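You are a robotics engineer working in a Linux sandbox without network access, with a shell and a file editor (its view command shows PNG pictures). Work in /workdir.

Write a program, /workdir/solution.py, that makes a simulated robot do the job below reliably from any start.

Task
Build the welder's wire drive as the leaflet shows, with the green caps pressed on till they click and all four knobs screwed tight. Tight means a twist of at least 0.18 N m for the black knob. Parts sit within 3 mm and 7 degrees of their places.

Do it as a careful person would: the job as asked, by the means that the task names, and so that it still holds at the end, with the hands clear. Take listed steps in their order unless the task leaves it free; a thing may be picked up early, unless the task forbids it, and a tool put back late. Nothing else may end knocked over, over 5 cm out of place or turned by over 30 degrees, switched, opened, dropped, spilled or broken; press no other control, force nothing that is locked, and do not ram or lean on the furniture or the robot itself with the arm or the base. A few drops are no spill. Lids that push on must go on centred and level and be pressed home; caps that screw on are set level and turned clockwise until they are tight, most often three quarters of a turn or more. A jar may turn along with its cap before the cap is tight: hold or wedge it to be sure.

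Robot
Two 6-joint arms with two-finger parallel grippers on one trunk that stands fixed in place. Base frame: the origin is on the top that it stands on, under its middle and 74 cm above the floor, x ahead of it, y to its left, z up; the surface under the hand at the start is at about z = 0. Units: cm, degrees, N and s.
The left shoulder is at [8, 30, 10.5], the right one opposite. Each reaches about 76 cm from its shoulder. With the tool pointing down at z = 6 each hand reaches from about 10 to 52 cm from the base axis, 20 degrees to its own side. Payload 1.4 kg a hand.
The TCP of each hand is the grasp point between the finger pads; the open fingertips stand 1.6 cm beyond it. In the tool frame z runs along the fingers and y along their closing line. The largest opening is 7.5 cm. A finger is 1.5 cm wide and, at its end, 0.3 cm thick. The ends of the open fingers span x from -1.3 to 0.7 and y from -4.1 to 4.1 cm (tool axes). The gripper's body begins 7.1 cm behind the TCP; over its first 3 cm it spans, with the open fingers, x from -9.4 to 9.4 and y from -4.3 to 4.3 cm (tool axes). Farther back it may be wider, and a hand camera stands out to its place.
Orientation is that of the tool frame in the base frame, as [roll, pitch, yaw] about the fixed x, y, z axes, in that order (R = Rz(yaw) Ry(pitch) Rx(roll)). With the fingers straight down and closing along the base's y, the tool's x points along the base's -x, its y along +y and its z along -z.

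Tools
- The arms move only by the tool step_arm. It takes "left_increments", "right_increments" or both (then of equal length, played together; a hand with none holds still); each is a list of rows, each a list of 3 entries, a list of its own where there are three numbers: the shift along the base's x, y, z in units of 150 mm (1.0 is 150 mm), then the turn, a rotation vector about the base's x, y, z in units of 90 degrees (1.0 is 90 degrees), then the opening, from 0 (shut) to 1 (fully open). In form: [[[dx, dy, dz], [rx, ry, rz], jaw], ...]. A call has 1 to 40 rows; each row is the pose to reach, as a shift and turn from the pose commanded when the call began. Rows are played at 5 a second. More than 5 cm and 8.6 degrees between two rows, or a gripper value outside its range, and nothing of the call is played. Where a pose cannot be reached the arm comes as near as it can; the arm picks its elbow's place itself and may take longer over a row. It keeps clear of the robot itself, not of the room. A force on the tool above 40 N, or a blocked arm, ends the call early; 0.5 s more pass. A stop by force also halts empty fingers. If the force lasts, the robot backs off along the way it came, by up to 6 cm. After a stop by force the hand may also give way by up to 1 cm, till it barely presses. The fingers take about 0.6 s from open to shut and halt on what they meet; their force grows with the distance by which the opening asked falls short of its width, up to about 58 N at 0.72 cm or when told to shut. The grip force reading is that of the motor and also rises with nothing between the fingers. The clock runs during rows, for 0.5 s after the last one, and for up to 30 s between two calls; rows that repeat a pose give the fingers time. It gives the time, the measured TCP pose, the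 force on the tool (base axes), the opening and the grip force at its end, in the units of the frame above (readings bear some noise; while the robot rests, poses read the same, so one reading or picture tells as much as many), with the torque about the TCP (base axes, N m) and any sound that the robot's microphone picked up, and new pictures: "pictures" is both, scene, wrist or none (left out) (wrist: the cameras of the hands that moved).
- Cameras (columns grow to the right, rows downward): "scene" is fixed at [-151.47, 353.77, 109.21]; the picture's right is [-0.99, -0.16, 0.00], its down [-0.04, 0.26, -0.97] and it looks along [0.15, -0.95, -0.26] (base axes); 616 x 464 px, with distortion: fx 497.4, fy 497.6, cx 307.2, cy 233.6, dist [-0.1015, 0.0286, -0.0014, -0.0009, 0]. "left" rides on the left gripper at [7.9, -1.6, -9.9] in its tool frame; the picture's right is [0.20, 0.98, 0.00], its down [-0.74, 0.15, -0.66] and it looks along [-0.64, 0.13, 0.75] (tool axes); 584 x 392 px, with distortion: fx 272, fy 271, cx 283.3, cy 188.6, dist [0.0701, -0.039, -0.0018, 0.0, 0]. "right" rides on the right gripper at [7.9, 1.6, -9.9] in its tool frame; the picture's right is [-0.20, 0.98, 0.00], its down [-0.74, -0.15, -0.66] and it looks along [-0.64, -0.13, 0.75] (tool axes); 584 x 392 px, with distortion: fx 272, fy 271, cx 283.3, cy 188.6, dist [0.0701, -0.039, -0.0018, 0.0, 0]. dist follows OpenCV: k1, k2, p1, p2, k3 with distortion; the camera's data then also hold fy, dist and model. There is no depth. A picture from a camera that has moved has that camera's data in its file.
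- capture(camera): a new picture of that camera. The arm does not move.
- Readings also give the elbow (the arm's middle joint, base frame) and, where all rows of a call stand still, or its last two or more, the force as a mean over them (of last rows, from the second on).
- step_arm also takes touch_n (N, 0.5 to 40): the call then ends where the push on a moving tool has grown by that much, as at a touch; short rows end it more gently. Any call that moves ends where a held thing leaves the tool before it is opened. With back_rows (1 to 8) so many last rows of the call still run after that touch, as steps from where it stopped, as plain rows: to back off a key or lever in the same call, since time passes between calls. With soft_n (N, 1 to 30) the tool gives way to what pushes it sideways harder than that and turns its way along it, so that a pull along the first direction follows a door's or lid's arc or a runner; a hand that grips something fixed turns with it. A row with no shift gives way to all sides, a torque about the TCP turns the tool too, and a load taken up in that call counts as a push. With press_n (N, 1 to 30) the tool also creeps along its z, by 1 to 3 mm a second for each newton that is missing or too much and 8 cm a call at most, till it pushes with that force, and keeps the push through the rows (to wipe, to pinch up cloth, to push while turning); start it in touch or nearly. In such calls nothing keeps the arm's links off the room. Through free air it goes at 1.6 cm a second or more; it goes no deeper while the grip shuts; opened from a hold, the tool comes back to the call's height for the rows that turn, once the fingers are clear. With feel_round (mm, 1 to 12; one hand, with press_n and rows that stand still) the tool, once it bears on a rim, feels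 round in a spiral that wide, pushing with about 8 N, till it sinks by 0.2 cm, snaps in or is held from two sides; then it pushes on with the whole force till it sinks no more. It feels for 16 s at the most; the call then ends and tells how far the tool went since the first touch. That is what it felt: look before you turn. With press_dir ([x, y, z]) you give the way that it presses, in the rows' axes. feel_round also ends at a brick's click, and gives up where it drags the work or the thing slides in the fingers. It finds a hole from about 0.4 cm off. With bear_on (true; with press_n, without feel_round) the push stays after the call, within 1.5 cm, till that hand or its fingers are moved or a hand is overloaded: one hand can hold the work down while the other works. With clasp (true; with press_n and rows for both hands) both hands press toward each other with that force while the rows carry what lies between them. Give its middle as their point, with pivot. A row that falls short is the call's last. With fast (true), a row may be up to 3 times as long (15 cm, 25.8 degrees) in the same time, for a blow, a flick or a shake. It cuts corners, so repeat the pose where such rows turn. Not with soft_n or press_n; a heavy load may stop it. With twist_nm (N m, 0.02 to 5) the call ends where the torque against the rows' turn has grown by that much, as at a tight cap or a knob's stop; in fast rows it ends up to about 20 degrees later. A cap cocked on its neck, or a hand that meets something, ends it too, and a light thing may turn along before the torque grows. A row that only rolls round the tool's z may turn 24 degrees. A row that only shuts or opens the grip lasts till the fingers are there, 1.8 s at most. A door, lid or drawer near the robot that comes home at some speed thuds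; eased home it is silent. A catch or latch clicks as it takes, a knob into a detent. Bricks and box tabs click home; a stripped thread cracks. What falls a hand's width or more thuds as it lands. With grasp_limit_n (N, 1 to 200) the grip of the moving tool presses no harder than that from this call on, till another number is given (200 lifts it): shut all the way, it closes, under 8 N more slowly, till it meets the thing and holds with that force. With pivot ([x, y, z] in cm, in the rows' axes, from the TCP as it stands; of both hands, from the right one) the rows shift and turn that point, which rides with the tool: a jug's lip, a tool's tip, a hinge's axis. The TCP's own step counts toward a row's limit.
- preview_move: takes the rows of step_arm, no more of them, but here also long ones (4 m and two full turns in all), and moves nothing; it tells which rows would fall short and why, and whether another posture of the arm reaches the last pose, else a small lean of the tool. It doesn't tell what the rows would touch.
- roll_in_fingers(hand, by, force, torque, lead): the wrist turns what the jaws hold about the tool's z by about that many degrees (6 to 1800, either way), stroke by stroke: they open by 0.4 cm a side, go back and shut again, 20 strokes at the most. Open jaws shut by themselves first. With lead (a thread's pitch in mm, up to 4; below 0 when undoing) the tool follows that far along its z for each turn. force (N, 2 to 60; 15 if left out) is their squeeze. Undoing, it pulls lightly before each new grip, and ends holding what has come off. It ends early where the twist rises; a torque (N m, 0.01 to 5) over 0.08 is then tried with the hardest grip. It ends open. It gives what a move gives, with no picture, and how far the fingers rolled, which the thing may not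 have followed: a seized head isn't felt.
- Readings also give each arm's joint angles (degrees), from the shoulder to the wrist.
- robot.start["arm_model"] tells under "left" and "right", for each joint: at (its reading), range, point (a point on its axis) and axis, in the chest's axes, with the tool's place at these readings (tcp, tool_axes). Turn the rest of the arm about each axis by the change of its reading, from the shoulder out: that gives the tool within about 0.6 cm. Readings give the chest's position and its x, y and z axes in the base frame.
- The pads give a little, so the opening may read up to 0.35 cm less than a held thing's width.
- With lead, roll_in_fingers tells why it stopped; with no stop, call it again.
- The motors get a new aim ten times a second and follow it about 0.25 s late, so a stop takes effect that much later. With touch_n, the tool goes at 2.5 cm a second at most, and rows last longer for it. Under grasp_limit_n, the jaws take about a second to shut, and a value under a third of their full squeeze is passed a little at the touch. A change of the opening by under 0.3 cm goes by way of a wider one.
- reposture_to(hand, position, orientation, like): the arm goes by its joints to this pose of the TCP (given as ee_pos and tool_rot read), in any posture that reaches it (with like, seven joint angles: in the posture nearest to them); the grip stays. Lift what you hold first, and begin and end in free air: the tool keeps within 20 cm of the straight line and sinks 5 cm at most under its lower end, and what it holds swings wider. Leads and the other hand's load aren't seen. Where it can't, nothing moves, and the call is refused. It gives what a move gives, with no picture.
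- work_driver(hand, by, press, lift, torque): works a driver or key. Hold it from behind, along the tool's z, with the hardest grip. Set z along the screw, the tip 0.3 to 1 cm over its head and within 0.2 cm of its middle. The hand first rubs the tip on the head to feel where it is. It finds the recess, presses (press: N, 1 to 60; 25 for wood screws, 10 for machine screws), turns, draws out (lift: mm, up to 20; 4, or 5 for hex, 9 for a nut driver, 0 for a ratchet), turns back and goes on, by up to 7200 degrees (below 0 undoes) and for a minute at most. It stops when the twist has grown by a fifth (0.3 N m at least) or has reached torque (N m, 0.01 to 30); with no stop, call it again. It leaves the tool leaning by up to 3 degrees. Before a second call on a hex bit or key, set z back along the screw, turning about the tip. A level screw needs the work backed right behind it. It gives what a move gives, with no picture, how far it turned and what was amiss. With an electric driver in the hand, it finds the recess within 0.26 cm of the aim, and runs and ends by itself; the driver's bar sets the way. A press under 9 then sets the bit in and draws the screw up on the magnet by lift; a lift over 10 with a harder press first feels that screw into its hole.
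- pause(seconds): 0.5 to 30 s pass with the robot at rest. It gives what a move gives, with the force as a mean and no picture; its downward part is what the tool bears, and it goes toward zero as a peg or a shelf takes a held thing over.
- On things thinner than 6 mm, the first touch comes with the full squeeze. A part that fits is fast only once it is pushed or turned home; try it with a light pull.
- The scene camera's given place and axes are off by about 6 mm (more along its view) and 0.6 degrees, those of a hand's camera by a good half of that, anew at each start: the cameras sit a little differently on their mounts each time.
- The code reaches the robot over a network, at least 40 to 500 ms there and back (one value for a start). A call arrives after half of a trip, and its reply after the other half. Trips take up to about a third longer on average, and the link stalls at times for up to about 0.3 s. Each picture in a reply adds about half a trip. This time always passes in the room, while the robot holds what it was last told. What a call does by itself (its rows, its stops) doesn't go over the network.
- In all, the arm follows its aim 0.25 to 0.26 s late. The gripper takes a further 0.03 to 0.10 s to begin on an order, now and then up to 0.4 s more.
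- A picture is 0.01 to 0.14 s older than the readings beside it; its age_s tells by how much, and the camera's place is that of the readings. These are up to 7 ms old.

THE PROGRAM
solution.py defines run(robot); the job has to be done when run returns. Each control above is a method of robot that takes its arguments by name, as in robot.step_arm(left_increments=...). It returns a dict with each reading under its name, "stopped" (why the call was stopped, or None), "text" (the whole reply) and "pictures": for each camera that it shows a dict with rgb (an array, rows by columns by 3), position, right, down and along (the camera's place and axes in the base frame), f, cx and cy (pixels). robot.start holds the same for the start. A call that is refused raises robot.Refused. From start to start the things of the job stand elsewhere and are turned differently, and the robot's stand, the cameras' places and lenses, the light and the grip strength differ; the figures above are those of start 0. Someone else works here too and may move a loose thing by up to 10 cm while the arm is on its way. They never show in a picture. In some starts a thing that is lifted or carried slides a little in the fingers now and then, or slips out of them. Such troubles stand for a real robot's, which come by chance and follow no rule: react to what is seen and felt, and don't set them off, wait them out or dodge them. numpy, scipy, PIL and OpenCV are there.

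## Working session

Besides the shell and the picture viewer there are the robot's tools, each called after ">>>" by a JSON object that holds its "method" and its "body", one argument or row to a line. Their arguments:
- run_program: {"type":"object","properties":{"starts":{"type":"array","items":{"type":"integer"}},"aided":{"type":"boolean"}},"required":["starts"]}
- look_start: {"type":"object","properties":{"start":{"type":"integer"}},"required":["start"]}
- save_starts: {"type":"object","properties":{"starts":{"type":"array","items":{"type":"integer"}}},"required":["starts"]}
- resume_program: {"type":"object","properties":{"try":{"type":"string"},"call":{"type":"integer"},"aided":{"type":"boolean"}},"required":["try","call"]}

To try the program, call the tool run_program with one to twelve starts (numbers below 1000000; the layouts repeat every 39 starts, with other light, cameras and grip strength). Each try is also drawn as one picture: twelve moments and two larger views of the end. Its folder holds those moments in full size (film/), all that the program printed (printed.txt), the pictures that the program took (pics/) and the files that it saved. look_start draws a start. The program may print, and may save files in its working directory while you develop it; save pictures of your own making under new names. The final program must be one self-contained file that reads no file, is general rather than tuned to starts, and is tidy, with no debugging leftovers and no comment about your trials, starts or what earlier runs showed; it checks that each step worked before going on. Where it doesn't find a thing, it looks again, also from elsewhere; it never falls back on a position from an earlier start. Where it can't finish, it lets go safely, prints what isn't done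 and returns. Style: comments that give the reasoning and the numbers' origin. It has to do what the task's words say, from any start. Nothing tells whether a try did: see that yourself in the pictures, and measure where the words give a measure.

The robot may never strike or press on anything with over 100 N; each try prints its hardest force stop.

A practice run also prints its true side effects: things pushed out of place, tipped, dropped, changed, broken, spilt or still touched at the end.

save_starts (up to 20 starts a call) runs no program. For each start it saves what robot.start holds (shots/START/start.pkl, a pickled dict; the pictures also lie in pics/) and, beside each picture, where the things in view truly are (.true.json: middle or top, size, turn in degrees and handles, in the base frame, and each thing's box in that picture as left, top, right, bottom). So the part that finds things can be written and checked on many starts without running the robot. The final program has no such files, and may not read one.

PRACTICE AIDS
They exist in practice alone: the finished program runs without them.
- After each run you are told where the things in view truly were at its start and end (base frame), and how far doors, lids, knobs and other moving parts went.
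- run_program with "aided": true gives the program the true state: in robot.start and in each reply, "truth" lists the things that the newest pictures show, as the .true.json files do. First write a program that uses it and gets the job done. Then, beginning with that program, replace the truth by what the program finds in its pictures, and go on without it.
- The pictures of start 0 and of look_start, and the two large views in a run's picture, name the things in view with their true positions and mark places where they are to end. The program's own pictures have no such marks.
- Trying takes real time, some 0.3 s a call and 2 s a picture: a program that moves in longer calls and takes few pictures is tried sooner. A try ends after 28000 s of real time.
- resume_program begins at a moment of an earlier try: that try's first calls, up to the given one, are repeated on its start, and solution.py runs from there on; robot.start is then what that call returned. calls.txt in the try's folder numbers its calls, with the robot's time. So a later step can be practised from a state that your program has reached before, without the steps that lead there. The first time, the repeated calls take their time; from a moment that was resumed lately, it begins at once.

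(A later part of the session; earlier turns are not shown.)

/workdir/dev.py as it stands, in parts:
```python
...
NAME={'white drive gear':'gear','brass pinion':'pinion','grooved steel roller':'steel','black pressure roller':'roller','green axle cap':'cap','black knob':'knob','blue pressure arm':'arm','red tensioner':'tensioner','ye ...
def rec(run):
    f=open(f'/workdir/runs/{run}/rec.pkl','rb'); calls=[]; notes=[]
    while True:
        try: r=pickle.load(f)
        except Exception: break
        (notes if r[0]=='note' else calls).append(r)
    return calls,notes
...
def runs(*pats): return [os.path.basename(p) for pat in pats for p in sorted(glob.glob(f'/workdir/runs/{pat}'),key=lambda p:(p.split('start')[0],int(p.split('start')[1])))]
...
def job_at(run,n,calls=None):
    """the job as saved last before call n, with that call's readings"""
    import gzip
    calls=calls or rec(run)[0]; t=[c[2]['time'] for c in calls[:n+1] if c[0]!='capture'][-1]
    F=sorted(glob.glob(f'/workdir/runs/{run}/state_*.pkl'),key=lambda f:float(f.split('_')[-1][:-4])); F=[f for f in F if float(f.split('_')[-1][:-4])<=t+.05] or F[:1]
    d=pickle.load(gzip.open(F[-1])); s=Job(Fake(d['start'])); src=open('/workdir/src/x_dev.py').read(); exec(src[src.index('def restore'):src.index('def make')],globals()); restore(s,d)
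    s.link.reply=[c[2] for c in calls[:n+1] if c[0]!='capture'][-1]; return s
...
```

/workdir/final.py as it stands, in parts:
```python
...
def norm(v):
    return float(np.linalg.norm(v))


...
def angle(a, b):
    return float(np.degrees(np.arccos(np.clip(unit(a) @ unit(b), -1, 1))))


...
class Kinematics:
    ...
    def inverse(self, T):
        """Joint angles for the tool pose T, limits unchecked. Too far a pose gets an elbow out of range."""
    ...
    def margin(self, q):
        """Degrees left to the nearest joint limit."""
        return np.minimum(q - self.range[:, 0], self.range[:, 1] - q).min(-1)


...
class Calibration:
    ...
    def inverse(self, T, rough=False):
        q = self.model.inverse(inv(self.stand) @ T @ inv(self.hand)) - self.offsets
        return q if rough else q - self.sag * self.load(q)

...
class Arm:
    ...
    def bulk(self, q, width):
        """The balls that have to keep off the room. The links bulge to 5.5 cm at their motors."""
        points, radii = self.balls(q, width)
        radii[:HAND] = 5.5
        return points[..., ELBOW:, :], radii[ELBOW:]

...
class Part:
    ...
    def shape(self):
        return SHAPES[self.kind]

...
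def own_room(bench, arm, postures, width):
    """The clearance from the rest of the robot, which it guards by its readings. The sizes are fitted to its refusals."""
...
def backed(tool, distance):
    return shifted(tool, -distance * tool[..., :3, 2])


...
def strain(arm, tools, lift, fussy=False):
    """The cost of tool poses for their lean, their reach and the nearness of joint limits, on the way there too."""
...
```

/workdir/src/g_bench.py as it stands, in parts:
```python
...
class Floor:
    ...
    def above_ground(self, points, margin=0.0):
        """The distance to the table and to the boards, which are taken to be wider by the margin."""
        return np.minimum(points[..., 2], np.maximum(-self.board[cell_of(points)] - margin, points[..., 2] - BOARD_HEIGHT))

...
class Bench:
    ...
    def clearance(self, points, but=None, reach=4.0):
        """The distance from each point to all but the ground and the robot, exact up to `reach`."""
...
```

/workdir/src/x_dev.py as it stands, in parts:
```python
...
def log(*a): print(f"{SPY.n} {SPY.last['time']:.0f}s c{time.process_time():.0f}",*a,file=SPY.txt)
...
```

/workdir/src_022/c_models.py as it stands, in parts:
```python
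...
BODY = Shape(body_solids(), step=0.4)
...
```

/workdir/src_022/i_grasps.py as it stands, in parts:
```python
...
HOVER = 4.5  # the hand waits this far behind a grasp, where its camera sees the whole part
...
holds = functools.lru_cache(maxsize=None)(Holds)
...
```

>>> {"method": "run_program", "body": {
  "starts": [41,44,47,48,57,62,49,50,51,52,53,54],
  "aided": true
}}

```text
start 41: the program ran to its end; ended at 1991 s after 1136 calls; force stops 2, the hardest at 43 N; side effects: none; picture: runs/022_start41/film.png
truly, at the start (base frame, cm): grooved steel roller middle [49.2, 6.4, 0.6], turned 134.0 degrees; blue pressure arm middle [47.9, -14.9, 2.6], turned -70.0 degrees; yellow wire guide middle [39.7, -12.3, 2.3], turned -14.0 degrees; grooved steel roller middle [51.7, -71.3, 0.6], turned 163.0 degrees; yellow wire guide middle [48.6, -46.4, 0.6], turned -19.0 degrees; brass pinion middle [48.1, -5.9, 2.1], turned -36.0 degrees; black knob middle [48.6, -26.2, 0.9], turned -103.0 degrees; wire drive body middle [33.5, -35.0, 4.9], turned -90.0 degrees; contact tip box middle [53.5, 20.0, 1.4], turned -90.0 degrees; orange spatter blanket middle [24.5, 38.9, 2.3], its own corners [[22.6, 40.0, 0.1], [19.7, 25.6, 2.7], [24.0, 37.9, 6.7], [31.9, 54.5, 0.6]], 24% lying open; leaflet middle [62.5, -35.0, 13.3], turned -90.0 degrees; drive parts board middle [34.5, -10.0, 0.5], turned -90.0 degrees; gas nozzle box middle [61.5, 20.0, 1.8], turned -90.0 degrees; blanket weight middle [32.4, 58.5, 2.3], turned -90.0 degrees; drive roller box middle [69.5, 20.0, 1.6], turned -90.0 degrees; red blanket tray middle [58.0, 55.0, 1.5], turned -90.0 degrees
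truly, at the end (base frame, cm): orange spatter blanket middle [24.5, 38.9, 2.3], its own corners [[22.6, 40.0, 0.1], [19.7, 25.6, 2.7], [24.0, 37.9, 6.7], [31.9, 54.5, 0.6]], 24% lying open; wire drive body middle [26.5, -15.5, 5.5], turned -3.0 degrees; leaflet middle [62.5, -35.0, 13.3], turned -90.0 degrees; contact tip box middle [53.5, 20.0, 1.4], turned -90.0 degrees
truly, parts that move: brown carton left bottom flap turns from 90 (shut) to 0 (open) degrees: 0 at the start, 0 to 0 on the way, 0 at the end; brown carton back bottom flap turns from 90 (shut) to 0 (open) degrees: 0 at the start, 0 to 0 on the way, 0 at the end
EXC dev limit

start 44: the program ran to its end; ended at 1931 s after 1035 calls; force stops 0; side effects: none; picture: runs/022_start44/film.png
truly, at the start (base frame, cm): white drive gear middle [41.4, -19.5, 1.5], turned -179.0 degrees; blue pressure arm middle [15.8, 5.6, 1.7], turned 130.0 degrees; yellow wire guide middle [18.8, -41.3, 1.4], turned 29.0 degrees; white drive gear middle [17.5, -28.4, 0.6], turned 167.0 degrees; grooved steel roller middle [22.6, -75.2, 0.6], turned 120.0 degrees; blue pressure arm middle [46.6, -57.1, 2.6], turned 148.0 degrees; red tensioner middle [49.8, -67.3, 1.4], turned -55.0 degrees; yellow wire guide middle [21.7, -65.0, 2.3], turned -135.0 degrees; brass pinion middle [33.1, -1.5, 2.1], turned -83.0 degrees; orange middle guide middle [21.9, -50.9, 2.3], turned -113.0 degrees; black knob middle [47.8, -29.6, 0.9], turned -177.0 degrees; green axle cap middle [31.1, -46.2, 0.7], turned -174.0 degrees; black knob middle [47.0, -74.3, 0.9], turned -98.0 degrees; black knob middle [23.8, -58.2, 1.8], turned -177.0 degrees; drive parts board middle [34.5, -60.0, 0.5], turned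 -90.0 degrees; contact tip box middle [53.5, 20.0, 1.4], turned -90.0 degrees
truly, at the end (base frame, cm): wire drive body middle [33.5, -35.0, 4.9], turned -90.0 degrees; orange spatter blanket middle [24.5, 38.9, 2.3], its own corners [[22.6, 40.0, 0.1], [19.7, 25.6, 2.7], [24.0, 37.9, 6.7], [31.9, 54.5, 0.6]], 24% lying open; leaflet middle [62.3, -33.0, 13.3], turned -90.0 degrees
truly, parts that move: brown carton left wall turns from 90 (shut) to 0 (open) degrees: 2 at the start, 2 to 2 on the way, 2 at the end; brown carton left bottom flap turns from 90 (shut) to 0 (open) degrees: 0 at the start, 0 to 0 on the way, 0 at the end; brown carton back wall turns from 90 (shut) to 0 (open) degrees: 178 at the start, 178 to 178 on the way, 178 at the end; brown carton back bottom flap turns from 90 (shut) to 0 (open) degrees: 0 at the start, 0 to 0 on the way, 0 at the end
ALL DONE

start 47: the program ran to its end; ended at 2369 s after 1193 calls; force stops 0; side effects: none; picture: runs/022_start47/film.png
truly, at the start (base frame, cm): grooved steel roller middle [39.3, 15.0, 1.5], turned 39.0 degrees; blue pressure arm middle [18.1, 39.2, 1.7], turned 101.0 degrees; black pressure roller middle [40.5, 40.7, 0.6], turned 135.0 degrees; yellow wire guide middle [30.7, 39.9, 1.4], turned 169.0 degrees; white drive gear middle [51.7, -39.2, 0.6], turned -8.0 degrees; grooved steel roller middle [47.2, -15.1, 1.5], turned -89.0 degrees; brass pinion middle [37.2, 32.1, 2.1], turned 116.0 degrees; orange middle guide middle [41.9, -37.4, 0.6], turned 179.0 degrees; green axle cap middle [47.6, 14.1, 1.6], turned 14.0 degrees; green axle cap middle [46.2, -6.6, 0.7], turned 97.0 degrees; drive parts board middle [34.5, 25.0, 0.5], turned -90.0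 degrees; drive parts board middle [34.5, -25.0, 0.5], turned -90.0 degrees; red tape gun middle [50.9, -50.0, 2.9], turned 0.0 degrees; contact tip box middle [53.5, 55.0, 1.4], turned -90.0 degrees; wire drive body middle [33.5, 0.0, 4.9], turned -90.0 degrees; gas nozzle box middle [61.5, 55.0, 1.8], turned -90.0 degrees
truly, at the end (base frame, cm): white drive gear middle [29.3, 3.7, 6.8], turned -150.0 degrees; grooved steel roller middle [29.3, 3.6, 8.0], turned 173.0 degrees; yellow wire guide middle [31.2, -7.6, 7.6], turned 89.0 degrees; white drive gear middle [29.3, -3.6, 6.8], turned -165.0 degrees; grooved steel roller middle [29.3, -3.5, 8.0], turned 151.0 degrees; blue pressure arm middle [34.4, -6.0, 7.9], turned 120.0 degrees; red tensioner middle [36.8, -3.6, 7.2], turned -91.0 degrees; black pressure roller middle [33.0, -3.6, 8.0], turned 3.0 degrees; brass pinion middle [26.8, 0.0, 7.4], turned 49.0 degrees; orange middle guide middle [31.2, 0.0, 7.6], turned 90.0 degrees; black knob middle [35.7, -8.2, 9.5], turned 36.0 degrees; green axle cap middle [32.9, -3.5, 9.4], turned 98.0 degrees; black knob middle [29.3, -3.6, 9.6], turned -136.0 degrees; drive parts board middle [34.5, 25.0, 0.5], turned -90.0 degrees; drive parts board middle [34.5, -25.1, 0.5], turned -90.0 degrees
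ALL DONE

start 48: the program ran to its end; ended at 1849 s after 978 calls; force stops 0; side effects: none; picture: runs/022_start48/film.png
truly, at the start (base frame, cm): white drive gear middle [15.1, 18.0, 0.6], turned -166.0 degrees; grooved steel roller middle [35.7, 1.2, 1.5], turned 124.0 degrees; blue pressure arm middle [41.6, 16.2, 2.6], turned 34.0 degrees; red tensioner middle [46.0, -5.5, 1.0], turned -14.0 degrees; black pressure roller middle [20.8, 20.3, 1.5], turned -178.0 degrees; yellow wire guide middle [51.9, 12.1, 1.4], turned -52.0 degrees; white drive gear middle [18.7, -19.6, 0.6], turned -27.0 degrees; grooved steel roller middle [40.6, -46.9, 1.5], turned 97.0 degrees; blue pressure arm middle [43.4, -31.7, 2.6], turned -54.0 degrees; red tensioner middle [52.0, -45.5, 1.0], turned -21.0 degrees; brass pinion middle [18.6, 6.6, 1.2], turned -135.0 degrees; orange middle guide middle [39.8, -53.6, 1.4], turned 77.0 degrees; green axle cap middle [50.5, 20.7, 0.8], turned -88.0 degrees; black knob middle [33.0, 13.4, 1.8], turned 118.0 degrees; black knob middle [49.2, 27.2, 0.9], turned -48.0 degrees; green axle cap middle [22.9, -30.4, 1.6], turned -78.0 degrees
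truly, at the end (base frame, cm): white drive gear middle [29.3, -11.4, 6.8], turned 165.0 degrees; grooved steel roller middle [29.3, -11.4, 8.0], turned 96.0 degrees; blue pressure arm middle [34.4, -9.0, 7.9], turned -119.0 degrees; red tensioner middle [36.8, -18.6, 7.2], turned -91.0 degrees; black pressure roller middle [33.0, -11.5, 8.0], turned 136.0 degrees; yellow wire guide middle [31.2, -7.4, 7.6], turned -90.0 degrees; white drive gear middle [29.3, -18.7, 6.8], turned 121.0 degrees; grooved steel roller middle [29.3, -18.6, 8.0], turned 139.0 degrees; blue pressure arm middle [34.4, -21.0, 7.9], turned 121.0 degrees; red tensioner middle [36.9, -11.4, 7.2], turned -90.0 degrees; black pressure roller middle [33.0, -18.6, 8.0], turned 73.0 degrees; yellow wire guide middle [31.2, -22.6, 7.6], turned 90.0 degrees; brass pinion middle [26.8, -15.0, 7.4], turned 127.0 degrees; orange middle guide middle [31.2, -15.0, 7.6], turned -90.0 degrees; green axle cap middle [32.9, -11.5, 9.4], turned -145.0 degrees; black knob middle [29.3, -18.6, 9.6], turned 61.0 degrees
ALL DONE

start 57: the program ran to its end; ended at 1612 s after 918 calls; force stops 0; side effects: none; picture: runs/022_start57/film.png
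truly, at the start (base frame, cm): white drive gear middle [35.8, -9.0, 1.5], turned 76.0 degrees; blue pressure arm middle [28.4, -18.1, 2.6], turned -167.0 degrees; red tensioner middle [42.5, -16.6, 1.9], turned -145.0 degrees; white drive gear middle [18.5, -61.3, 1.1], turned -173.0 degrees; blue pressure arm middle [44.5, -51.9, 2.6], turned -117.0 degrees; black knob middle [48.6, -27.6, 0.9], turned -82.0 degrees; wire drive body middle [33.5, -35.0, 4.9], turned -90.0 degrees; contact tip box middle [53.5, 20.0, 1.4], turned -90.0 degrees; orange spatter blanket middle [24.5, 38.9, 2.3], its own corners [[22.6, 40.0, 0.1], [19.7, 25.6, 2.7], [24.0, 37.9, 6.7], [31.9, 54.5, 0.6]], 24% lying open; leaflet middle [62.5, -35.0, 13.3], turned -90.0 degrees; drive parts board middle [34.5, -10.0, 0.5], turned -90.0 degrees; gas nozzle box middle [61.5, 20.0, 1.8], turned -90.0 degrees; blanket weight middle [32.4, 58.5, 2.3], turned -90.0 degrees; drive roller box middle [69.5, 20.0, 1.6], turned -90.0 degrees; red blanket tray middle [58.0, 55.0, 1.5], turned -90.0 degrees; drive parts board middle [34.5, -60.0, 0.5], turned -90.0 degrees
truly, at the end (base frame, cm): wire drive body middle [33.5, -35.0, 4.9], turned -90.0 degrees; orange spatter blanket middle [24.5, 38.9, 2.3], its own corners [[22.6, 40.0, 0.1], [19.7, 25.6, 2.7], [24.0, 37.9, 6.7], [31.9, 54.5, 0.6]], 24% lying open; leaflet middle [62.5, -35.0, 13.3], turned -90.0 degrees; contact tip box middle [53.5, 20.0, 1.4], turned -90.0 degrees; drive parts board middle [34.5, -10.0, 0.5], turned -90.0 degrees
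truly, parts that move: brown carton left bottom flap turns from 90 (shut) to 0 (open) degrees: 0 at the start, 0 to 0 on the way, 0 at the end; brown carton back bottom flap turns from 90 (shut) to 0 (open) degrees: 0 at the start, 0 to 0 on the way, 0 at the end; brown carton back wall turns from 90 (shut) to 0 (open) degrees: 178 at the start, 178 to 178 on the way, 178 at the end
ALL DONE

start 62: the program ran to its end; ended at 397 s after 214 calls; force stops 0; side effects: none; picture: runs/022_start62/film.png
truly, at the start (base frame, cm): red tensioner middle [32.0, -26.7, 1.9], turned 69.0 degrees; blue pressure arm middle [58.5, -72.1, 1.7], turned -123.0 degrees; black knob middle [48.2, -37.0, 0.9], turned -169.0 degrees; black knob middle [47.0, -25.8, 1.8], turned 174.0 degrees; black knob middle [47.8, -53.1, 0.9], turned -131.0 degrees; drive parts board middle [34.5, -20.0, 0.5], turned -90.0 degrees; orange spatter blanket middle [24.5, 28.9, 2.3], its own corners [[22.6, 30.0, 0.1], [19.7, 15.6, 2.7], [24.0, 27.9, 6.7], [31.9, 44.5, 0.6]], 24% lying open; wire drive body middle [33.5, -45.0, 4.9], turned -90.0 degrees; blanket weight middle [32.4, 48.5, 2.3], turned -90.0 degrees; leaflet middle [61.6, -43.1, 13.3], turned -89.0 degrees; contact tip box middle [53.5, 10.0, 1.4], turned -90.0 degrees; red blanket tray middle [58.0, 45.0, 1.5], turned -90.0 degrees; gas nozzle box middle [61.5, 10.0, 1.8], turned -90.0 degrees; weight rack middle [21.5, 57.5, 0.9], turned -90.0 degrees; drive parts board middle [34.5, -70.0, 0.5], turned -90.0 degrees
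truly, at the end (base frame, cm): wire drive body middle [33.5, -45.0, 4.9], turned -90.0 degrees; orange spatter blanket middle [24.5, 28.9, 2.3], its own corners [[22.6, 30.0, 0.1], [19.7, 15.6, 2.7], [24.0, 27.9, 6.7], [31.9, 44.5, 0.6]], 24% lying open; drive parts board middle [34.5, -20.0, 0.5], turned -90.0 degrees; leaflet middle [61.6, -43.1, 13.3], turned -89.0 degrees
truly, parts that move: brown carton left bottom flap turns from 90 (shut) to 0 (open) degrees: 0 at the start, 0 to 0 on the way, 0 at the end; brown carton back bottom flap turns from 90 (shut) to 0 (open) degrees: 0 at the start, 0 to 0 on the way, 0 at the end
EXC dev limit

start 49: the program ran to its end; ended at 1938 s after 1025 calls; force stops 0; side effects: none; picture: runs/022_start49/film.png
truly, at the start (base frame, cm): yellow wire guide middle [46.8, -14.5, 1.4], turned -63.0 degrees; white drive gear middle [48.2, -25.3, 0.6], turned 40.0 degrees; grooved steel roller middle [31.6, -48.9, 1.5], turned -93.0 degrees; blue pressure arm middle [51.4, -36.1, 1.0], turned -83.0 degrees; red tensioner middle [42.1, -52.2, 1.3], turned -104.0 degrees; brass pinion middle [47.5, 21.8, 1.9], turned -101.0 degrees; orange middle guide middle [30.6, -40.5, 2.3], turned 45.0 degrees; black knob middle [36.8, 26.3, 0.9], turned 62.0 degrees; green axle cap middle [37.9, -39.7, 1.6], turned 75.0 degrees; drive parts board middle [34.5, -40.0, 0.5], turned -90.0 degrees; wire drive body middle [33.5, -15.0, 4.9], turned -90.0 degrees; contact tip box middle [53.5, 40.0, 1.4], turned -90.0 degrees; drive parts board middle [34.5, 10.0, 0.5], turned -90.0 degrees; gas nozzle box middle [61.5, 40.0, 1.8], turned -90.0 degrees; leaflet middle [62.5, -15.0, 13.3], turned -90.0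 degrees; drive roller box middle [69.5, 40.0, 1.6], turned -90.0 degrees
truly, at the end (base frame, cm): white drive gear middle [29.3, -11.5, 6.8], turned -60.0 degrees; grooved steel roller middle [29.3, -11.4, 8.0], turned 170.0 degrees; blue pressure arm middle [34.2, -8.9, 7.9], turned -125.0 degrees; black pressure roller middle [32.6, -11.2, 8.0], turned 144.0 degrees; yellow wire guide middle [31.2, -7.4, 7.6], turned -90.0 degrees; red tensioner middle [36.8, -11.3, 7.2], turned -90.0 degrees; green axle cap middle [32.6, -11.2, 9.4], turned 37.0 degrees; black knob middle [35.7, -6.8, 9.5], turned 82.0 degrees; black knob middle [29.3, -11.4, 9.6], turned 118.0 degrees; wire drive body middle [33.4, -15.0, 4.9], turned -90.0 degrees; drive parts board middle [34.5, -40.0, 0.5], turned -90.0 degrees
truly, parts that move: brown carton back top flap turns from 90 (shut) to 0 (open) degrees: 0 at the start, 0 to 0 on the way, 0 at the end; brown carton left top flap turns from 90 (shut) to 0 (open) degrees: 0 at the start, 0 to 0 on the way, 0 at the end; brown carton left wall turns from 90 (shut) to 0 (open) degrees: 2 at the start, 2 to 2 on the way, 2 at the end; brown carton back bottom flap turns from 90 (shut) to 0 (open) degrees: 0 at the start, 0 to 0 on the way, 0 at the end; brown carton back wall turns from 90 (shut) to 0 (open) degrees: 178 at the start, 178 to 178 on the way, 178 at the end
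ALL DONE

start 50: the program ran to its end; ended at 831 s after 484 calls; force stops 0; side effects: none; picture: runs/022_start50/film.png
truly, at the start (base frame, cm): white drive gear middle [30.3, 7.0, 0.6], turned 93.0 degrees; grooved steel roller middle [38.4, -14.6, 1.5], turned 119.0 degrees; blue pressure arm middle [39.2, 3.8, 2.2], turned 79.0 degrees; white drive gear middle [9.6, -55.0, 0.6], turned 56.0 degrees; blue pressure arm middle [47.6, -51.2, 2.6], turned -173.0 degrees; brass pinion middle [24.1, -4.6, 2.1], turned 87.0 degrees; black knob middle [52.2, -2.1, 0.9], turned -42.0 degrees; black knob middle [41.9, -61.5, 1.8], turned -52.0 degrees; wire drive body middle [33.5, -35.0, 4.9], turned -90.0 degrees; contact tip box middle [53.5, 20.0, 1.4], turned -90.0 degrees; orange spatter blanket middle [24.5, 38.9, 2.3], its own corners [[22.6, 40.0, 0.1], [19.7, 25.6, 2.7], [24.0, 37.9, 6.7], [31.9, 54.5, 0.6]], 24% lying open; leaflet middle [62.5, -35.0, 13.3], turned -90.0 degrees; drive parts board middle [34.5, -10.0, 0.5], turned -90.0 degrees; gas nozzle box middle [61.5, 20.0, 1.8], turned -90.0 degrees; blanket weight middle [32.4, 58.5, 2.3], turned -90.0 degrees; drive roller box middle [69.5, 20.0, 1.6], turned -90.0 degrees
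truly, at the end (base frame, cm): wire drive body middle [33.5, -35.0, 4.9], turned -90.0 degrees; leaflet middle [62.5, -35.0, 13.3], turned -90.0 degrees; orange spatter blanket middle [24.5, 38.9, 2.3], its own corners [[22.6, 40.0, 0.1], [19.7, 25.6, 2.7], [24.0, 37.9, 6.7], [31.9, 54.5, 0.6]], 24% lying open; drive parts board middle [34.5, -10.0, 0.5], turned -90.0 degrees
truly, parts that move: brown carton left bottom flap turns from 90 (shut) to 0 (open) degrees: 0 at the start, 0 to 0 on the way, 0 at the end; brown carton back bottom flap turns from 90 (shut) to 0 (open) degrees: 0 at the start, 0 to 0 on the way, 0 at the end
EXC dev limit

start 51: the program ran to its end; ended at 1597 s after 912 calls; force stops 0; side effects: none; picture: runs/022_start51/film.png
truly, at the start (base frame, cm): blue pressure arm middle [43.6, -14.6, 2.6], turned -4.0 degrees; red tensioner middle [49.7, -8.5, 1.2], turned 112.0 degrees; yellow wire guide middle [45.1, -21.1, 2.3], turned -135.0 degrees; blue pressure arm middle [46.0, -57.9, 2.6], turned -172.0 degrees; orange middle guide middle [48.2, -53.2, 2.3], turned -84.0 degrees; black knob middle [46.4, 6.8, 0.9], turned 121.0 degrees; black knob middle [48.7, -36.4, 0.9], turned 98.0 degrees; wire drive body middle [33.5, -35.0, 4.9], turned -90.0 degrees; contact tip box middle [53.5, 20.0, 1.4], turned -90.0 degrees; orange spatter blanket middle [24.5, 38.9, 2.3], its own corners [[22.6, 40.0, 0.1], [19.7, 25.6, 2.7], [24.0, 37.9, 6.7], [31.9, 54.5, 0.6]], 24% lying open; leaflet middle [62.5, -35.0, 13.3], turned -90.0 degrees; drive parts board middle [34.5, -10.0, 0.5], turned -90.0 degrees; gas nozzle box middle [61.5, 20.0, 1.8], turned -90.0 degrees; blanket weight middle [32.4, 58.5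, 2.3], turned -90.0 degrees; drive roller box middle [69.5, 20.0, 1.6], turned -90.0 degrees; drive parts board middle [34.5, -60.0, 0.5], turned -90.0 degrees
truly, at the end (base frame, cm): wire drive body middle [33.5, -35.0, 4.9], turned -90.0 degrees; orange spatter blanket middle [24.5, 38.9, 2.3], its own corners [[22.6, 40.0, 0.1], [19.7, 25.6, 2.7], [24.0, 37.9, 6.7], [31.9, 54.5, 0.6]], 24% lying open; leaflet middle [62.5, -35.0, 13.3], turned -90.0 degrees
truly, parts that move: brown carton back bottom flap turns from 90 (shut) to 0 (open) degrees: 0 at the start, 0 to 0 on the way, 0 at the end; brown carton left bottom flap turns from 90 (shut) to 0 (open) degrees: 0 at the start, 0 to 0 on the way, 0 at the end; brown carton back top flap turns from 90 (shut) to 0 (open) degrees: 0 at the start, 0 to 0 on the way, 0 at the end; brown carton back wall turns from 90 (shut) to 0 (open) degrees: 178 at the start, 178 to 178 on the way, 178 at the end; brown carton left top flap turns from 90 (shut) to 0 (open) degrees: 0 at the start, 0 to 0 on the way, 0 at the end; brown carton left wall turns from 90 (shut) to 0 (open) degrees: 2 at the start, 2 to 2 on the way, 2 at the end
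ALL DONE

start 52: the program ran to its end; ended at 1499 s after 689 calls; force stops 0; side effects: none; picture: runs/022_start52/film.png
truly, at the start (base frame, cm): white drive gear middle [46.5, 27.8, 1.5], turned -118.0 degrees; grooved steel roller middle [47.6, 17.5, 1.1], turned 20.0 degrees; blue pressure arm middle [27.2, 49.9, 1.7], turned -177.0 degrees; red tensioner middle [25.3, 21.3, 1.9], turned 5.0 degrees; black pressure roller middle [7.8, 15.5, 0.6], turned -68.0 degrees; yellow wire guide middle [15.9, 27.4, 1.4], turned -132.0 degrees; white drive gear middle [22.2, -16.5, 1.5], turned -27.0 degrees; grooved steel roller middle [57.5, -20.2, 0.6], turned -117.0 degrees; blue pressure arm middle [14.2, -25.1, 1.7], turned -102.0 degrees; red tensioner middle [39.3, -30.9, 1.9], turned -138.0 degrees; black pressure roller middle [33.0, -31.9, 1.3], turned -43.0 degrees; yellow wire guide middle [16.9, -1.6, 1.4], turned -72.0 degrees; brass pinion middle [46.3, 45.3, 1.2], turned 71.0 degrees; orange middle guide middle [46.3, -3.1, 1.4], turned 94.0 degrees; black knob middle [25.1, 27.5, 1.8], turned -138.0 degrees; black knob middle [35.0, 34.4, 1.8], turned 123.0 degrees
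truly, at the end (base frame, cm): white drive gear middle [29.2, 8.6, 6.8], turned 46.0 degrees; grooved steel roller middle [29.3, 8.6, 8.0], turned -162.0 degrees; blue pressure arm middle [34.3, 11.0, 7.9], turned -122.0 degrees; red tensioner middle [36.8, 8.6, 7.2], turned -90.0 degrees; black pressure roller middle [32.8, 8.5, 8.0], turned -15.0 degrees; yellow wire guide middle [31.2, -2.6, 7.6], turned 90.0 degrees; white drive gear middle [29.3, 1.4, 6.8], turned -105.0 degrees; grooved steel roller middle [29.4, 1.4, 8.0], turned -60.0 degrees; blue pressure arm middle [34.4, -1.0, 7.9], turned 119.0 degrees; red tensioner middle [36.9, 1.4, 7.2], turned -91.0 degrees; black pressure roller middle [33.0, 1.5, 8.0], turned -4.0 degrees; yellow wire guide middle [31.2, 12.6, 7.6], turned -90.0 degrees; brass pinion middle [26.8, 5.1, 7.4], turned -163.0 degrees; orange middle guide middle [31.2, 5.0, 7.6], turned 90.0 degrees; green axle cap middle [32.8, 8.5, 9.4], turned 12.0 degrees; black knob middle [25.1, 27.5, 1.8], turned -138.0 degrees
EXC dev limit

start 53: the program ran to its end; ended at 1997 s after 916 calls; force stops 0; side effects: none; picture: runs/022_start53/film.png
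truly, at the start (base frame, cm): white drive gear middle [48.4, 27.3, 0.6], turned -19.0 degrees; blue pressure arm middle [30.7, 23.9, 2.1], turned -117.0 degrees; red tensioner middle [43.7, 7.8, 1.9], turned 146.0 degrees; yellow wire guide middle [53.0, 19.0, 1.4], turned -128.0 degrees; green axle cap middle [46.0, -10.9, 0.7], turned -146.0 degrees; black knob middle [38.3, -39.6, 1.8], turned 1.0 degrees; drive parts board middle [34.5, -40.0, 0.5], turned -90.0 degrees; wire drive body middle [33.5, -15.0, 4.9], turned -90.0 degrees; contact tip box middle [53.5, 40.0, 1.4], turned -90.0 degrees; drive parts board middle [34.5, 10.0, 0.5], turned -90.0 degrees; gas nozzle box middle [61.5, 40.0, 1.8], turned -90.0 degrees; leaflet middle [62.0, -14.3, 13.3], turned -93.0 degrees; drive roller box middle [69.5, 40.0, 1.6], turned -90.0 degrees; orange spatter blanket middle [24.5, 58.9, 2.3], its own corners [[22.6, 60.0, 0.1], [19.7, 45.6, 2.7], [24.0, 57.9, 6.7], [31.9, 74.5, 0.6]], 24% lying open; red tape gun middle [50.9, -65.0, 2.9], turned 0.0 degrees; push-on nozzle middle [29.5, 8.0, -22.5], turned -90.0 degrees
truly, at the end (base frame, cm): grooved steel roller middle [29.3, -11.4, 8.0], turned 60.0 degrees; black pressure roller middle [33.0, -18.5, 8.0], turned 34.0 degrees; yellow wire guide middle [31.2, -22.6, 7.6], turned 90.0 degrees; white drive gear middle [29.4, -11.4, 6.8], turned -120.0 degrees; black knob middle [29.3, -18.6, 9.6], turned 165.0 degrees; wire drive body middle [33.5, -15.0, 4.9], turned -90.0 degrees; drive parts board middle [34.5, -40.0, 0.5], turned -90.0 degrees
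truly, parts that move: brown carton left bottom flap turns from 90 (shut) to 0 (open) degrees: 0 at the start, 0 to 0 on the way, 0 at the end; brown carton left wall turns from 90 (shut) to 0 (open) degrees: 2 at the start, 2 to 2 on the way, 2 at the end; brown carton back bottom flap turns from 90 (shut) to 0 (open) degrees: 0 at the start, 0 to 0 on the way, 0 at the end; brown carton back wall turns from 90 (shut) to 0 (open) degrees: 178 at the start, 178 to 178 on the way, 178 at the end; brown carton back top flap turns from 90 (shut) to 0 (open) degrees: 0 at the start, 0 to 0 on the way, 0 at the end; brown carton left top flap turns from 90 (shut) to 0 (open) degrees: 0 at the start, 0 to 0 on the way, 0 at the end
ALL DONE

start 54: the program ran to its end; ended at 1922 s after 992 calls; force stops 0; side effects: none; picture: runs/022_start54/film.png
truly, at the start (base frame, cm): white drive gear middle [38.8, 24.7, 0.6], turned -42.0 degrees; yellow wire guide middle [54.2, 15.3, 1.4], turned 68.0 degrees; blue pressure arm middle [43.1, -40.6, 2.6], turned 9.0 degrees; black pressure roller middle [29.0, -49.4, 1.5], turned -172.0 degrees; brass pinion middle [23.3, 27.3, 1.2], turned -162.0 degrees; orange middle guide middle [45.6, -36.1, 2.3], turned -138.0 degrees; green axle cap middle [51.6, 26.5, 0.7], turned 178.0 degrees; black knob middle [35.8, -30.6, 1.8], turned -159.0 degrees; black knob middle [50.5, -32.1, 1.4], turned -94.0 degrees; drive parts board middle [34.5, -40.0, 0.5], turned -90.0 degrees; wire drive body middle [33.5, -15.0, 4.9], turned -90.0 degrees; contact tip box middle [53.5, 40.0, 1.4], turned -90.0 degrees; drive parts board middle [34.5, 10.0, 0.5], turned -90.0 degrees; gas nozzle box middle [61.5, 40.0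, 1.8], turned -90.0 degrees; leaflet middle [62.5, -15.0, 13.3], turned -90.0 degrees; drive roller box middle [69.5, 40.0, 1.6], turned -90.0 degrees
truly, at the end (base frame, cm): white drive gear middle [36.3, -15.6, 6.8], turned 141.0 degrees; grooved steel roller middle [36.3, -15.5, 8.0], turned 78.0 degrees; blue pressure arm middle [41.7, -14.1, 7.9], turned -132.0 degrees; red tensioner middle [43.7, -16.9, 7.2], turned -101.0 degrees; black pressure roller middle [39.8, -16.3, 8.0], turned -133.0 degrees; yellow wire guide middle [37.4, -11.3, 7.3], turned -90.0 degrees; grooved steel roller middle [35.0, -22.6, 8.0], turned -136.0 degrees; blue pressure arm middle [39.5, -25.9, 7.9], turned 110.0 degrees; red tensioner middle [42.4, -24.0, 7.2], turned -102.0 degrees; black pressure roller middle [38.5, -23.3, 8.0], turned -165.0 degrees; brass pinion middle [33.2, -18.5, 7.4], turned -116.0 degrees; green axle cap middle [39.8, -16.2, 9.4], turned -176.0 degrees; black knob middle [36.3, -15.5, 9.6], turned 80.0 degrees; green axle cap middle [38.5, -23.2, 9.4], turned 33.0 degrees; black knob middle [40.4, -28.3, 9.5], turned 26.0 degrees; wire drive body middle [39.7, -19.8, 4.9], turned -101.0 degrees
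truly, parts that move: brown carton left bottom flap turns from 90 (shut) to 0 (open) degrees: 0 at the start, 0 to 0 on the way, 0 at the end; brown carton left top flap turns from 90 (shut) to 0 (open) degrees: 0 at the start, 0 to 0 on the way, 0 at the end; brown carton left wall turns from 90 (shut) to 0 (open) degrees: 2 at the start, 2 to 2 on the way, 2 at the end; brown carton back bottom flap turns from 90 (shut) to 0 (open) degrees: 0 at the start, 0 to 0 on the way, 0 at the end; brown carton back wall turns from 90 (shut) to 0 (open) degrees: 178 at the start, 178 to 178 on the way, 178 at the end; brown carton back top flap turns from 90 (shut) to 0 (open) degrees: 0 at the start, 0 to 0 on the way, 0 at the end
EXC dev limit
```

```bash
cd /workdir; cat > tr.sh <<'EOF'
#!/bin/sh
for f in runs/$1/log.txt; do echo "== $f" | sed 's/runs.//;s/.log.txt//' | tr '\n' ' '; grep -E "TROUBLE|BODY MOVED|LOST|COCKED| comb " $f | grep -v "if s.last" | awk '{n=$1; $1=$2=$3=""; sub(/TROUBLE /,""); gsub(/ the /," "); gsub(/^ +/,""); s=substr($0,1,52); if(s==p){c++} else {if(c>1)printf "x%d",c; printf " | %s:%s",n,s; c=1}; p=s} END{if(c>1)printf "x%d",c; print ""}'; done
EOF
chmod +x tr.sh; ./tr.sh '022*'
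```

```text
== 022_start41  | 594:knob is not where it was | 867:comb knob 0.45 [5.02 6.3 0.11] | 869:there is no way to take knobx3 | 879:comb knob 0.48 [ 6.78 -1.67 1.64] | 881:knob is not where it was | 887:comb knob 0.72 [4.67 7.94 1.21] | 900:body does not show as it should | 906:LOST knob [ 17.73 -11.15 7.94] | 912:comb knob 0.34 [-5.03 -8.24 0.53] | 941:fingers missed knobx2 | 976:knob is not where it was | 1011:body does not show as it shouldx2 | 1052:BODY MOVED | 1057:body does not show as it shouldx4
== 022_start44  | 98:fingers missed gear | 151:arm is not where it was | 539:cap does not go in | 937:fingers missed knob
== 022_start47  | 201:arm cannot be put in as it is heldx10
== 022_start48  | 570:cap looks different each time
== 022_start49  | 75:pinion is not where it was | 82:comb pinion 0.02 [-6.95 -9.3 0.97] | 306:fingers missed tensionerx2
== 022_start50  | 153:arm is not where it was | 162:fingers missed arm | 429:there is no way to take capx3 | 435:cap is not where it was | 463:there is no way to take capx9
== 022_start51  | 84:fingers missed gear | 287:yellow is not where it was
== 022_start52  | 549:cap looks different each timex6 | 600:comb cap 0.55 [-4.71 -0.03 1.41] | 611:fingers missed capx3 | 644:cap looks different each timex6
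== 022_start53  | 97:gear is not where it was | 264:tensioner is not in fingers as it should be | 265:LOST tensioner [44.32 7.86 5.87]
== 022_start54  | 236:tensioner is not where it was | 851:knob is not where it was | 858:comb knob 0.43 [-3.12 -4.2 1.34] | 871:comb knob 0.48 [7. 6.58 1.8 ] | 874:knob is not where it was | 883:comb knob 0.48 [-2.98 -1.48 0.41] | 886:there is no way to take knobx3 | 896:comb knob 0.64 [-1.61 3.32 1.59] | 906:body does not show as it should | 908:LOST knob [33.87 -8.18 16.83] | 916:comb knob 0.71 [-2.49 -0.58 2.61] | 926:body does not show as it should | 928:LOST knob [ 40.36 -25.36 14.28] | 934:comb knob 0.54 [-3.97 -0.54 1.56] | 936:there is no way to take knobx3 | 948:comb knob 0.48 [ 3.38 -3.24 0.64] | 957:fingers missed knobx2 | 970:there is no way to take knob | 976:comb knob 0.63 [ 5.31 -6.86 2.42] | 987:BODY MOVED | 989:body does not show as it should | 991:LOST knob [ 36.6 -24.29 16.05]
== 022_start57 
== 022_start62  | 149:there is no way to take armx15
```

```bash
cd /workdir && cat where.py | head -20; for a in "44 98" "44 937" "51 84" "49 306" "50 162" "53 264"; do set -- $a; echo "-- $a"; awk -v n=$2 '$1>=n-12 && $1<=n' runs/022_start$1/log.txt | grep -E "approach|at grasp|>>|hold" | cut -c1-160; done
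```

```text
"""where.py run x y z [from] : crops of a true place in all noticed pictures"""
from dev import *
run=sys.argv[1]; P=np.array(sys.argv[2:5],float); calls,notes=rec(run); TB=true_body(calls); ims=[]
for _,tag,d in notes:
    if tag!='notice' or d['n']<int((sys.argv[5:]or[0])[0]): continue
    p=pic_of(calls[d['n']]); v=View(p,d['camera']); pt=apply(d['body']@inv(TB),P)
    if v.shows(pt[None],[(gripper(round(d['w'],1),MIR[d['h']]),d['camera']@inv(d['mount']),0)])[0] and norm(pt-v.eye)<50:
        ims.append((norm(pt-v.eye),crop(v,p,pt,4,[(SHAPES[x[0]],x[1],[],(255,0,255)) for x in d['loose']],200,f"{d['n']} d{norm(pt-v.eye):.0f}")))
if os.path.exists('pics/m.png'): os.remove('pics/m.png')
mont([i for _,i in sorted(ims,key=lambda x:x[0])[:16]],'pics/m.png',8,1,False)
-- 44 98
88 190s c27   hold w 4.55 sup 0.45 0.45 [ 0.02  0.   -0.03] [ 0.07 -0.04 -0.02]
95 201s c30 approach gear [ 17.6  -28.42   0.6 ] 0 right cost 8.1 lean 15 score 13.1 [0.16 0.09] False TRUE [0.12 0.01 0.  ] tilt 0 yaw 167.0
96 203s c30    >> None | right hand out of reach, approached as far as the arm can: row 2 (row 2: the arm would meet the robot's body; short by 0.3 cm and 0.0 d
96 203s c30   at grasp [-0.01 -0.16 -3.16]
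-- 44 937
929 1690s c94 approach knob [ 46.09 -75.16   0.87] 0 right cost 7.3 lean 38 score 10.4 [0.79 1.18] True TRUE [-0.09  0.08  0.03] tilt 0 yaw -98.0
935 1698s c94   at grasp [-0.12 -0.02 -0.36]
-- 51 84
78 140s c18 approach gear [ 50.97 -75.06   0.68] 0 right cost 8.5 lean 38 score 12.7 [0.63 0.78] True TRUE [-0.44  0.43 -0.08] tilt 0 yaw -78.0
82 145s c18   at grasp [-0.49 -0.12 -1.29]
-- 49 306
294 544s c63 approach tensioner [ 43.59 -51.01   1.58] 1 right cost 16.7 lean 3 score 2.2 [ 0.53 17.28] True TRUE [ 0.13 -0.   -0.28] tilt 46 yaw -104.0
296 548s c65 approach tensioner [ 43.7  -50.8    1.46] 0 right cost 11.8 lean 18 score 1.6 [ 0.71 22.83] True TRUE [ 0.01 -0.2  -0.16] tilt 46 yaw -104.0
298 554s c66 approach tensioner [ 44.15 -50.91   1.02] 0 right cost 6.9 lean 30 score 2.1 [ 1.39 56.57] False TRUE [-0.43 -0.09  0.28] tilt 46 yaw -104.0
300 558s c67 approach tensioner [ 43.93 -51.16   0.81] 0 right cost 7.3 lean 28 score 0.5 [0.39 8.35] False TRUE [-0.21  0.16  0.49] tilt 46 yaw -104.0
304 565s c67   at grasp [ 0.06 -0.04 -1.18]
-- 50 162
157 287s c27 approach arm [ 51.74 -51.51   2.6 ] 0 right cost 4.8 lean 7 score 6.6 [0.17 1.88] False TRUE [-0.33  0.19  0.  ] tilt 0 yaw -173.0
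160 292s c27   at grasp [ 0.03  0.48 -0.33]
-- 53 264
254 526s c42 approach tensioner [45.03  8.8   1.93] 0 right cost 6.6 lean 22 score 8.7 [0.14 0.34] True TRUE [-0.01 -0.26 -0.03] tilt 0 yaw 146.0
261 537s c42   at grasp [-0.02  0.03  0.02]
263 542s c42    >> stopped in row 5 (right hand): the held thing left the tool; the commanded pose is now the measured one | 
264 542s c42   hold w 0.00 sup 0.09 0.12 [-0.11 -0.05 -0.11] [-1.59 -0.01 -3.91]
```

```bash
cd /workdir && cat > t52.py <<'EOF'
"""t52.py run kind a b: distinct true places of a kind between calls a and b"""
from dev import *
run,kind,a,b=sys.argv[1:5]; calls,_=rec(run); P=[]
for n in range(int(a),min(int(b),len(calls))):
    for t in calls[n][2].get('truth') or []:
        if NAME.get(t['name'])==kind and t['centre'][2]<5:
            for p in P:
                if norm(np.array(t['centre'])-p[0])<.3: p[3].append(n); break
            else: P.append((np.array(t['centre']),t['tilt'],t['yaw'],[n]))
for p in P: print(*p[:3],p[3][0],'..',p[3][-8:])
EOF
python t52.py 022_start41 knob 0 900; echo; python t52.py 022_start54 knob 0 900; echo; python t52.py 022_start50 cap 0 900; echo; python t52.py 022_start52 cap 0 900; grep "approach cap" runs/022_start52/log.txt | sed -n 2,10p | cut -c1-170;  grep "approach cap" runs/022_start48/log.txt | sed -n 2,8p | cut -c1-170
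```

```text
[ 48.6 -26.2   0.9] 0 -103.0 0 .. [685, 686, 687, 688, 689, 690, 691, 692]
[ 18.1 -41.9   0.9] 0 21.0 10 .. [596, 597, 598, 599, 600, 601, 602, 603]
[16.6 -2.5  0.9] 0 -142.0 12 .. [585, 586, 587, 588, 589, 590, 591, 592]
[ 39.1 -46.2   1.3] 90 5.0 12 .. [769, 770, 877, 878, 883, 884, 885, 886]
[13.9  4.9  0.9] 0 -142.0 593 .. [773, 774, 775, 776, 777, 778, 779, 780]

[ 35.8 -30.6   1.8] 0 -159.0 0 .. [502, 560, 561, 562, 563, 564, 565, 566]
[ 50.5 -32.1   1.4] 90 -94.0 0 .. [502, 722, 723, 724, 725, 726, 727, 728]
[25.7 16.5  1.8] 0 -107.0 16 .. [543, 544, 582, 583, 647, 648, 649, 650]
[31.1 25.1  0.9] 180 -174.0 16 .. [762, 763, 764, 776, 777, 877, 878, 879]
[25.4  4.7  3.5] 88 -51.0 733 .. [733]
[25.3  4.6  3. ] 88 -51.0 734 .. [734]
[25.4  4.6  2.2] 88 -51.0 735 .. [739, 740, 741, 742, 743, 744, 745, 746]
[13.1 -4.2  4. ] 8 100.0 749 .. [749, 750]
[13.1 -4.3  2.1] 8 100.0 751 .. [751]
[13.2 -4.3  1. ] 8 100.0 752 .. [756, 757, 758, 759, 760, 761, 762, 763]

[ 41.3 -70.9   1.6] 0 158.0 6 .. [438, 439, 440, 441, 442, 443, 444, 445]
[ 10.6 -35.7   0.7] 0 16.0 10 .. [477, 478, 479, 480, 481, 482, 483, 484]

[18.7 37.1  0.7] 0 29.0 12 .. [450, 451, 482, 483, 484, 485, 486, 487]
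522 950s c83 approach cap [ 15.04 -27.07   0.76] 1 right cost 13.5 lean 30 score 3.5 [  1.92 178.45] True 
524 958s c89 approach cap [ 15.14 -27.15   0.84] 1 right cost 15.9 lean 21 score 2.6 [0.14 2.42] True 
543 994s c90 approach cap [ 32.11 -26.16   1.71] 1 right cost 8.9 lean 40 score 6.7 [  2.05 179.28] True 
545 1002s c92 approach cap [ 32.06 -26.31   1.65] 1 right cost 10.3 lean 30 score 2.0 [  1.53 179.98] True 
547 1010s c93 approach cap [ 32.11 -26.12   1.71] 1 right cost 8.8 lean 37 score 5.7 [  1.8 178.1] True 
549 1019s c94 approach cap [ 32.07 -26.28   1.63] 1 right cost 10.4 lean 30 score 2.8 [  1.53 178.89] True 
551 1027s c96 approach cap [ 32.1  -26.19   1.71] 1 right cost 8.8 lean 37 score 6.2 [  1.71 179.52] True 
553 1036s c98 approach cap [ 32.06 -26.28   1.63] 1 right cost 10.3 lean 30 score 2.6 [  1.47 179.56] True 
555 1044s c99 approach cap [ 32.1  -26.18   1.72] 1 right cost 8.8 lean 37 score 6.6 [  1.71 179.58] True 
544 866s c83 approach cap [51.65 19.8   0.8 ] 1 left cost 12.6 lean 0 score 7.1 [0.26 7.1 ] True TRUE [-0.1  -0.46  0.  ] tilt 90 yaw -88.0
561 890s c85 approach cap [15.82  5.77  0.72] 1 left cost 10.3 lean 147 score 2.7 [  2.87 179.02] True TRUE [ 0.44 -0.07  0.08] tilt 90 yaw -44.0
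564 900s c86 approach cap [16.22  5.81  0.79] 1 right cost 12.4 lean 0 score 10.1 [  0.64 179.78] True TRUE [ 0.04 -0.11  0.01] tilt 90 yaw -44.0
567 910s c87 approach cap [15.8   5.73  0.74] 1 left cost 9.9 lean 30 score 2.9 [  1.74 179.64] True TRUE [ 0.46 -0.02  0.06] tilt 90 yaw -44.0
570 922s c89 approach cap [16.24  5.78  0.78] 1 right cost 12.4 lean 0 score 10.7 [  0.68 179.83] True TRUE [ 0.02 -0.08  0.02] tilt 90 yaw -44.0
573 932s c90 approach cap [15.93  5.81  0.87] 1 left cost 9.9 lean 30 score 2.4 [0.32 0.37] True TRUE [ 0.33 -0.1  -0.07] tilt 90 yaw -44.0
590 962s c91 approach cap [12.24 -5.92  0.63] 0 right cost 2.9 lean 0 score 9.3 [ 0.5  14.51] False TRUE [-0.03 -0.12  0.07] tilt 0 yaw 126.0
```

```bash
cd /workdir && cat > t53.py <<'EOF'
"""t53.py run n kind : the most promising grasps and what is against them"""
from dev import *
run,n,kind=sys.argv[1:4]; s=job_at(run,int(n)); b=s.bench; H=holds(kind)
for p in b.loose:
    if p.kind!=kind: continue
    print(p.middle,p.rest,[(a.name,a.base) for a in s.arms]); T=(p.T@H.grasps).reshape(-1,4,4); W=np.tile(H.widths,len(H.grasps)); out=[]
    for a in s.arms:
        q=a.calibration.inverse(T); m=a.model.margin(q); st=strain(a,T,1)
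        for k in np.flatnonzero((m>-3)&(T[:,2,2]<-.3)):
            pts,r=a.bulk(q[k:k+1],round(W[k]+.8,1)); room=((b.clearance(pts,p,7)-r-np.minimum(.3*r,.35)))[0]; sunk=(np.maximum((1.3*r-b.floor.above_ground(pts,.5))*(1+r),0))[0]
            own=[own_room(b,a,a.calibration.inverse(backed(T[k:k+1],h)),round(W[k]+.8))[0] for h in (0,HOVER)]
            out.append((min(room.min()*3,min(own)-.5,.9-sunk.max(),(m[k]-3)/3),f'{a.name[0]} w{W[k]} lean {angle(T[k,:3,2],-Z):.0f} q {q[k].round()} margin {m[k]:.0f} strain {st[k]:.1f} room {room.min():.2f}@{room.argmin()} own {own[0]:.1f} {own[1]:.1f} sunk {sunk.max():.1f}@{sunk.argmin()}'))
    for o in sorted(out,reverse=True)[:5]: print('  ',o[1])
print(a.model.range.tolist())
EOF
python t53.py 022_start62 149 arm; python t53.py 022_start50 429 cap; python where.py 022_start50 10.6 -35.7 0.7; cp pics/m.png pics/a.png; python where.py 022_start41 39.1 -46.2 1.3;  cp pics/m.png pics/b.png; python where.py 022_start54 31.1 25.1 0.9; cp pics/m.png pics/c.png; python where.py 022_start52 32.1 -26.2 1.7 540; python -c "
import cv2,numpy as np
I=[cv2.imread(f'pics/{n}.png')[:200] for n in 'abcm']; cv2.imwrite('pics/m.png',np.vstack([np.pad(i,((0,0),(0,1600-i.shape[1]),(0,0))) for i in I]))"
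```

```text
[ 58.87 -72.04   1.51] 0 [('right', array([  8.61, -29.38,  -0.17]))]
   r w2.2 lean 53 q [-44.  67.  34.  31.  59. -27.] margin 32 strain 5.2 room 0.59@40 own 18.3 17.5 sunk 2.1@0
   r w2.2 lean 45 q [-38.  66.  33.  33.  86.  -2.] margin 31 strain 3.2 room -1.06@43 own 18.4 17.4 sunk 0.0@0
   r w2.2 lean 53 q [-38.  56.  57.  11.  86.  -2.] margin 55 strain 5.2 room -1.42@43 own 17.0 15.7 sunk 2.1@0
   r w2.2 lean 60 q [-38.  51.  71.  -6.  85.  -2.] margin 67 strain 10.2 room -1.78@43 own 15.7 14.1 sunk 7.4@0
   r w2.2 lean 60 q [-45.  59.  54.  11.  55. -23.] margin 52 strain 10.2 room 1.03@40 own 17.2 16.2 sunk 7.5@0
[[-148.0, 173.0], [-88.0, 118.0], [2.0, 175.0], [-88.0, 88.0], [2.0, 178.0], [-118.0, 118.0]]
[ 14.07 -37.14   0.67] 0 [('right', array([ 12.11, -31.68,  -0.62]))]
   r w1.6 lean 15 q [-28. -25. 152.  60.  98. -28.] margin 23 strain 0.3 room 0.18@7 own -0.4 -0.2 sunk 0.0@0
   r w1.6 lean 15 q [-28. -26. 152.  61.  98. -28.] margin 23 strain 0.3 room 0.33@7 own -0.4 -0.1 sunk 0.0@0
   r w1.6 lean 15 q [-28. -26. 151.  61.  98. -28.] margin 24 strain 0.4 room 0.53@7 own -0.4 -0.1 sunk 0.0@0
   r w1.6 lean 7 q [-42. -33. 152.  61.  94. -27.] margin 23 strain 0.3 room 0.31@55 own -0.7 -0.4 sunk 0.0@0
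   r w1.6 lean 7 q [-42. -33. 152.  61.  94. -27.] margin 23 strain 0.3 room 0.31@55 own -0.8 -0.5 sunk 0.0@0
[[-148.0, 173.0], [-88.0, 118.0], [2.0, 175.0], [-88.0, 88.0], [2.0, 178.0], [-118.0, 118.0]]
```

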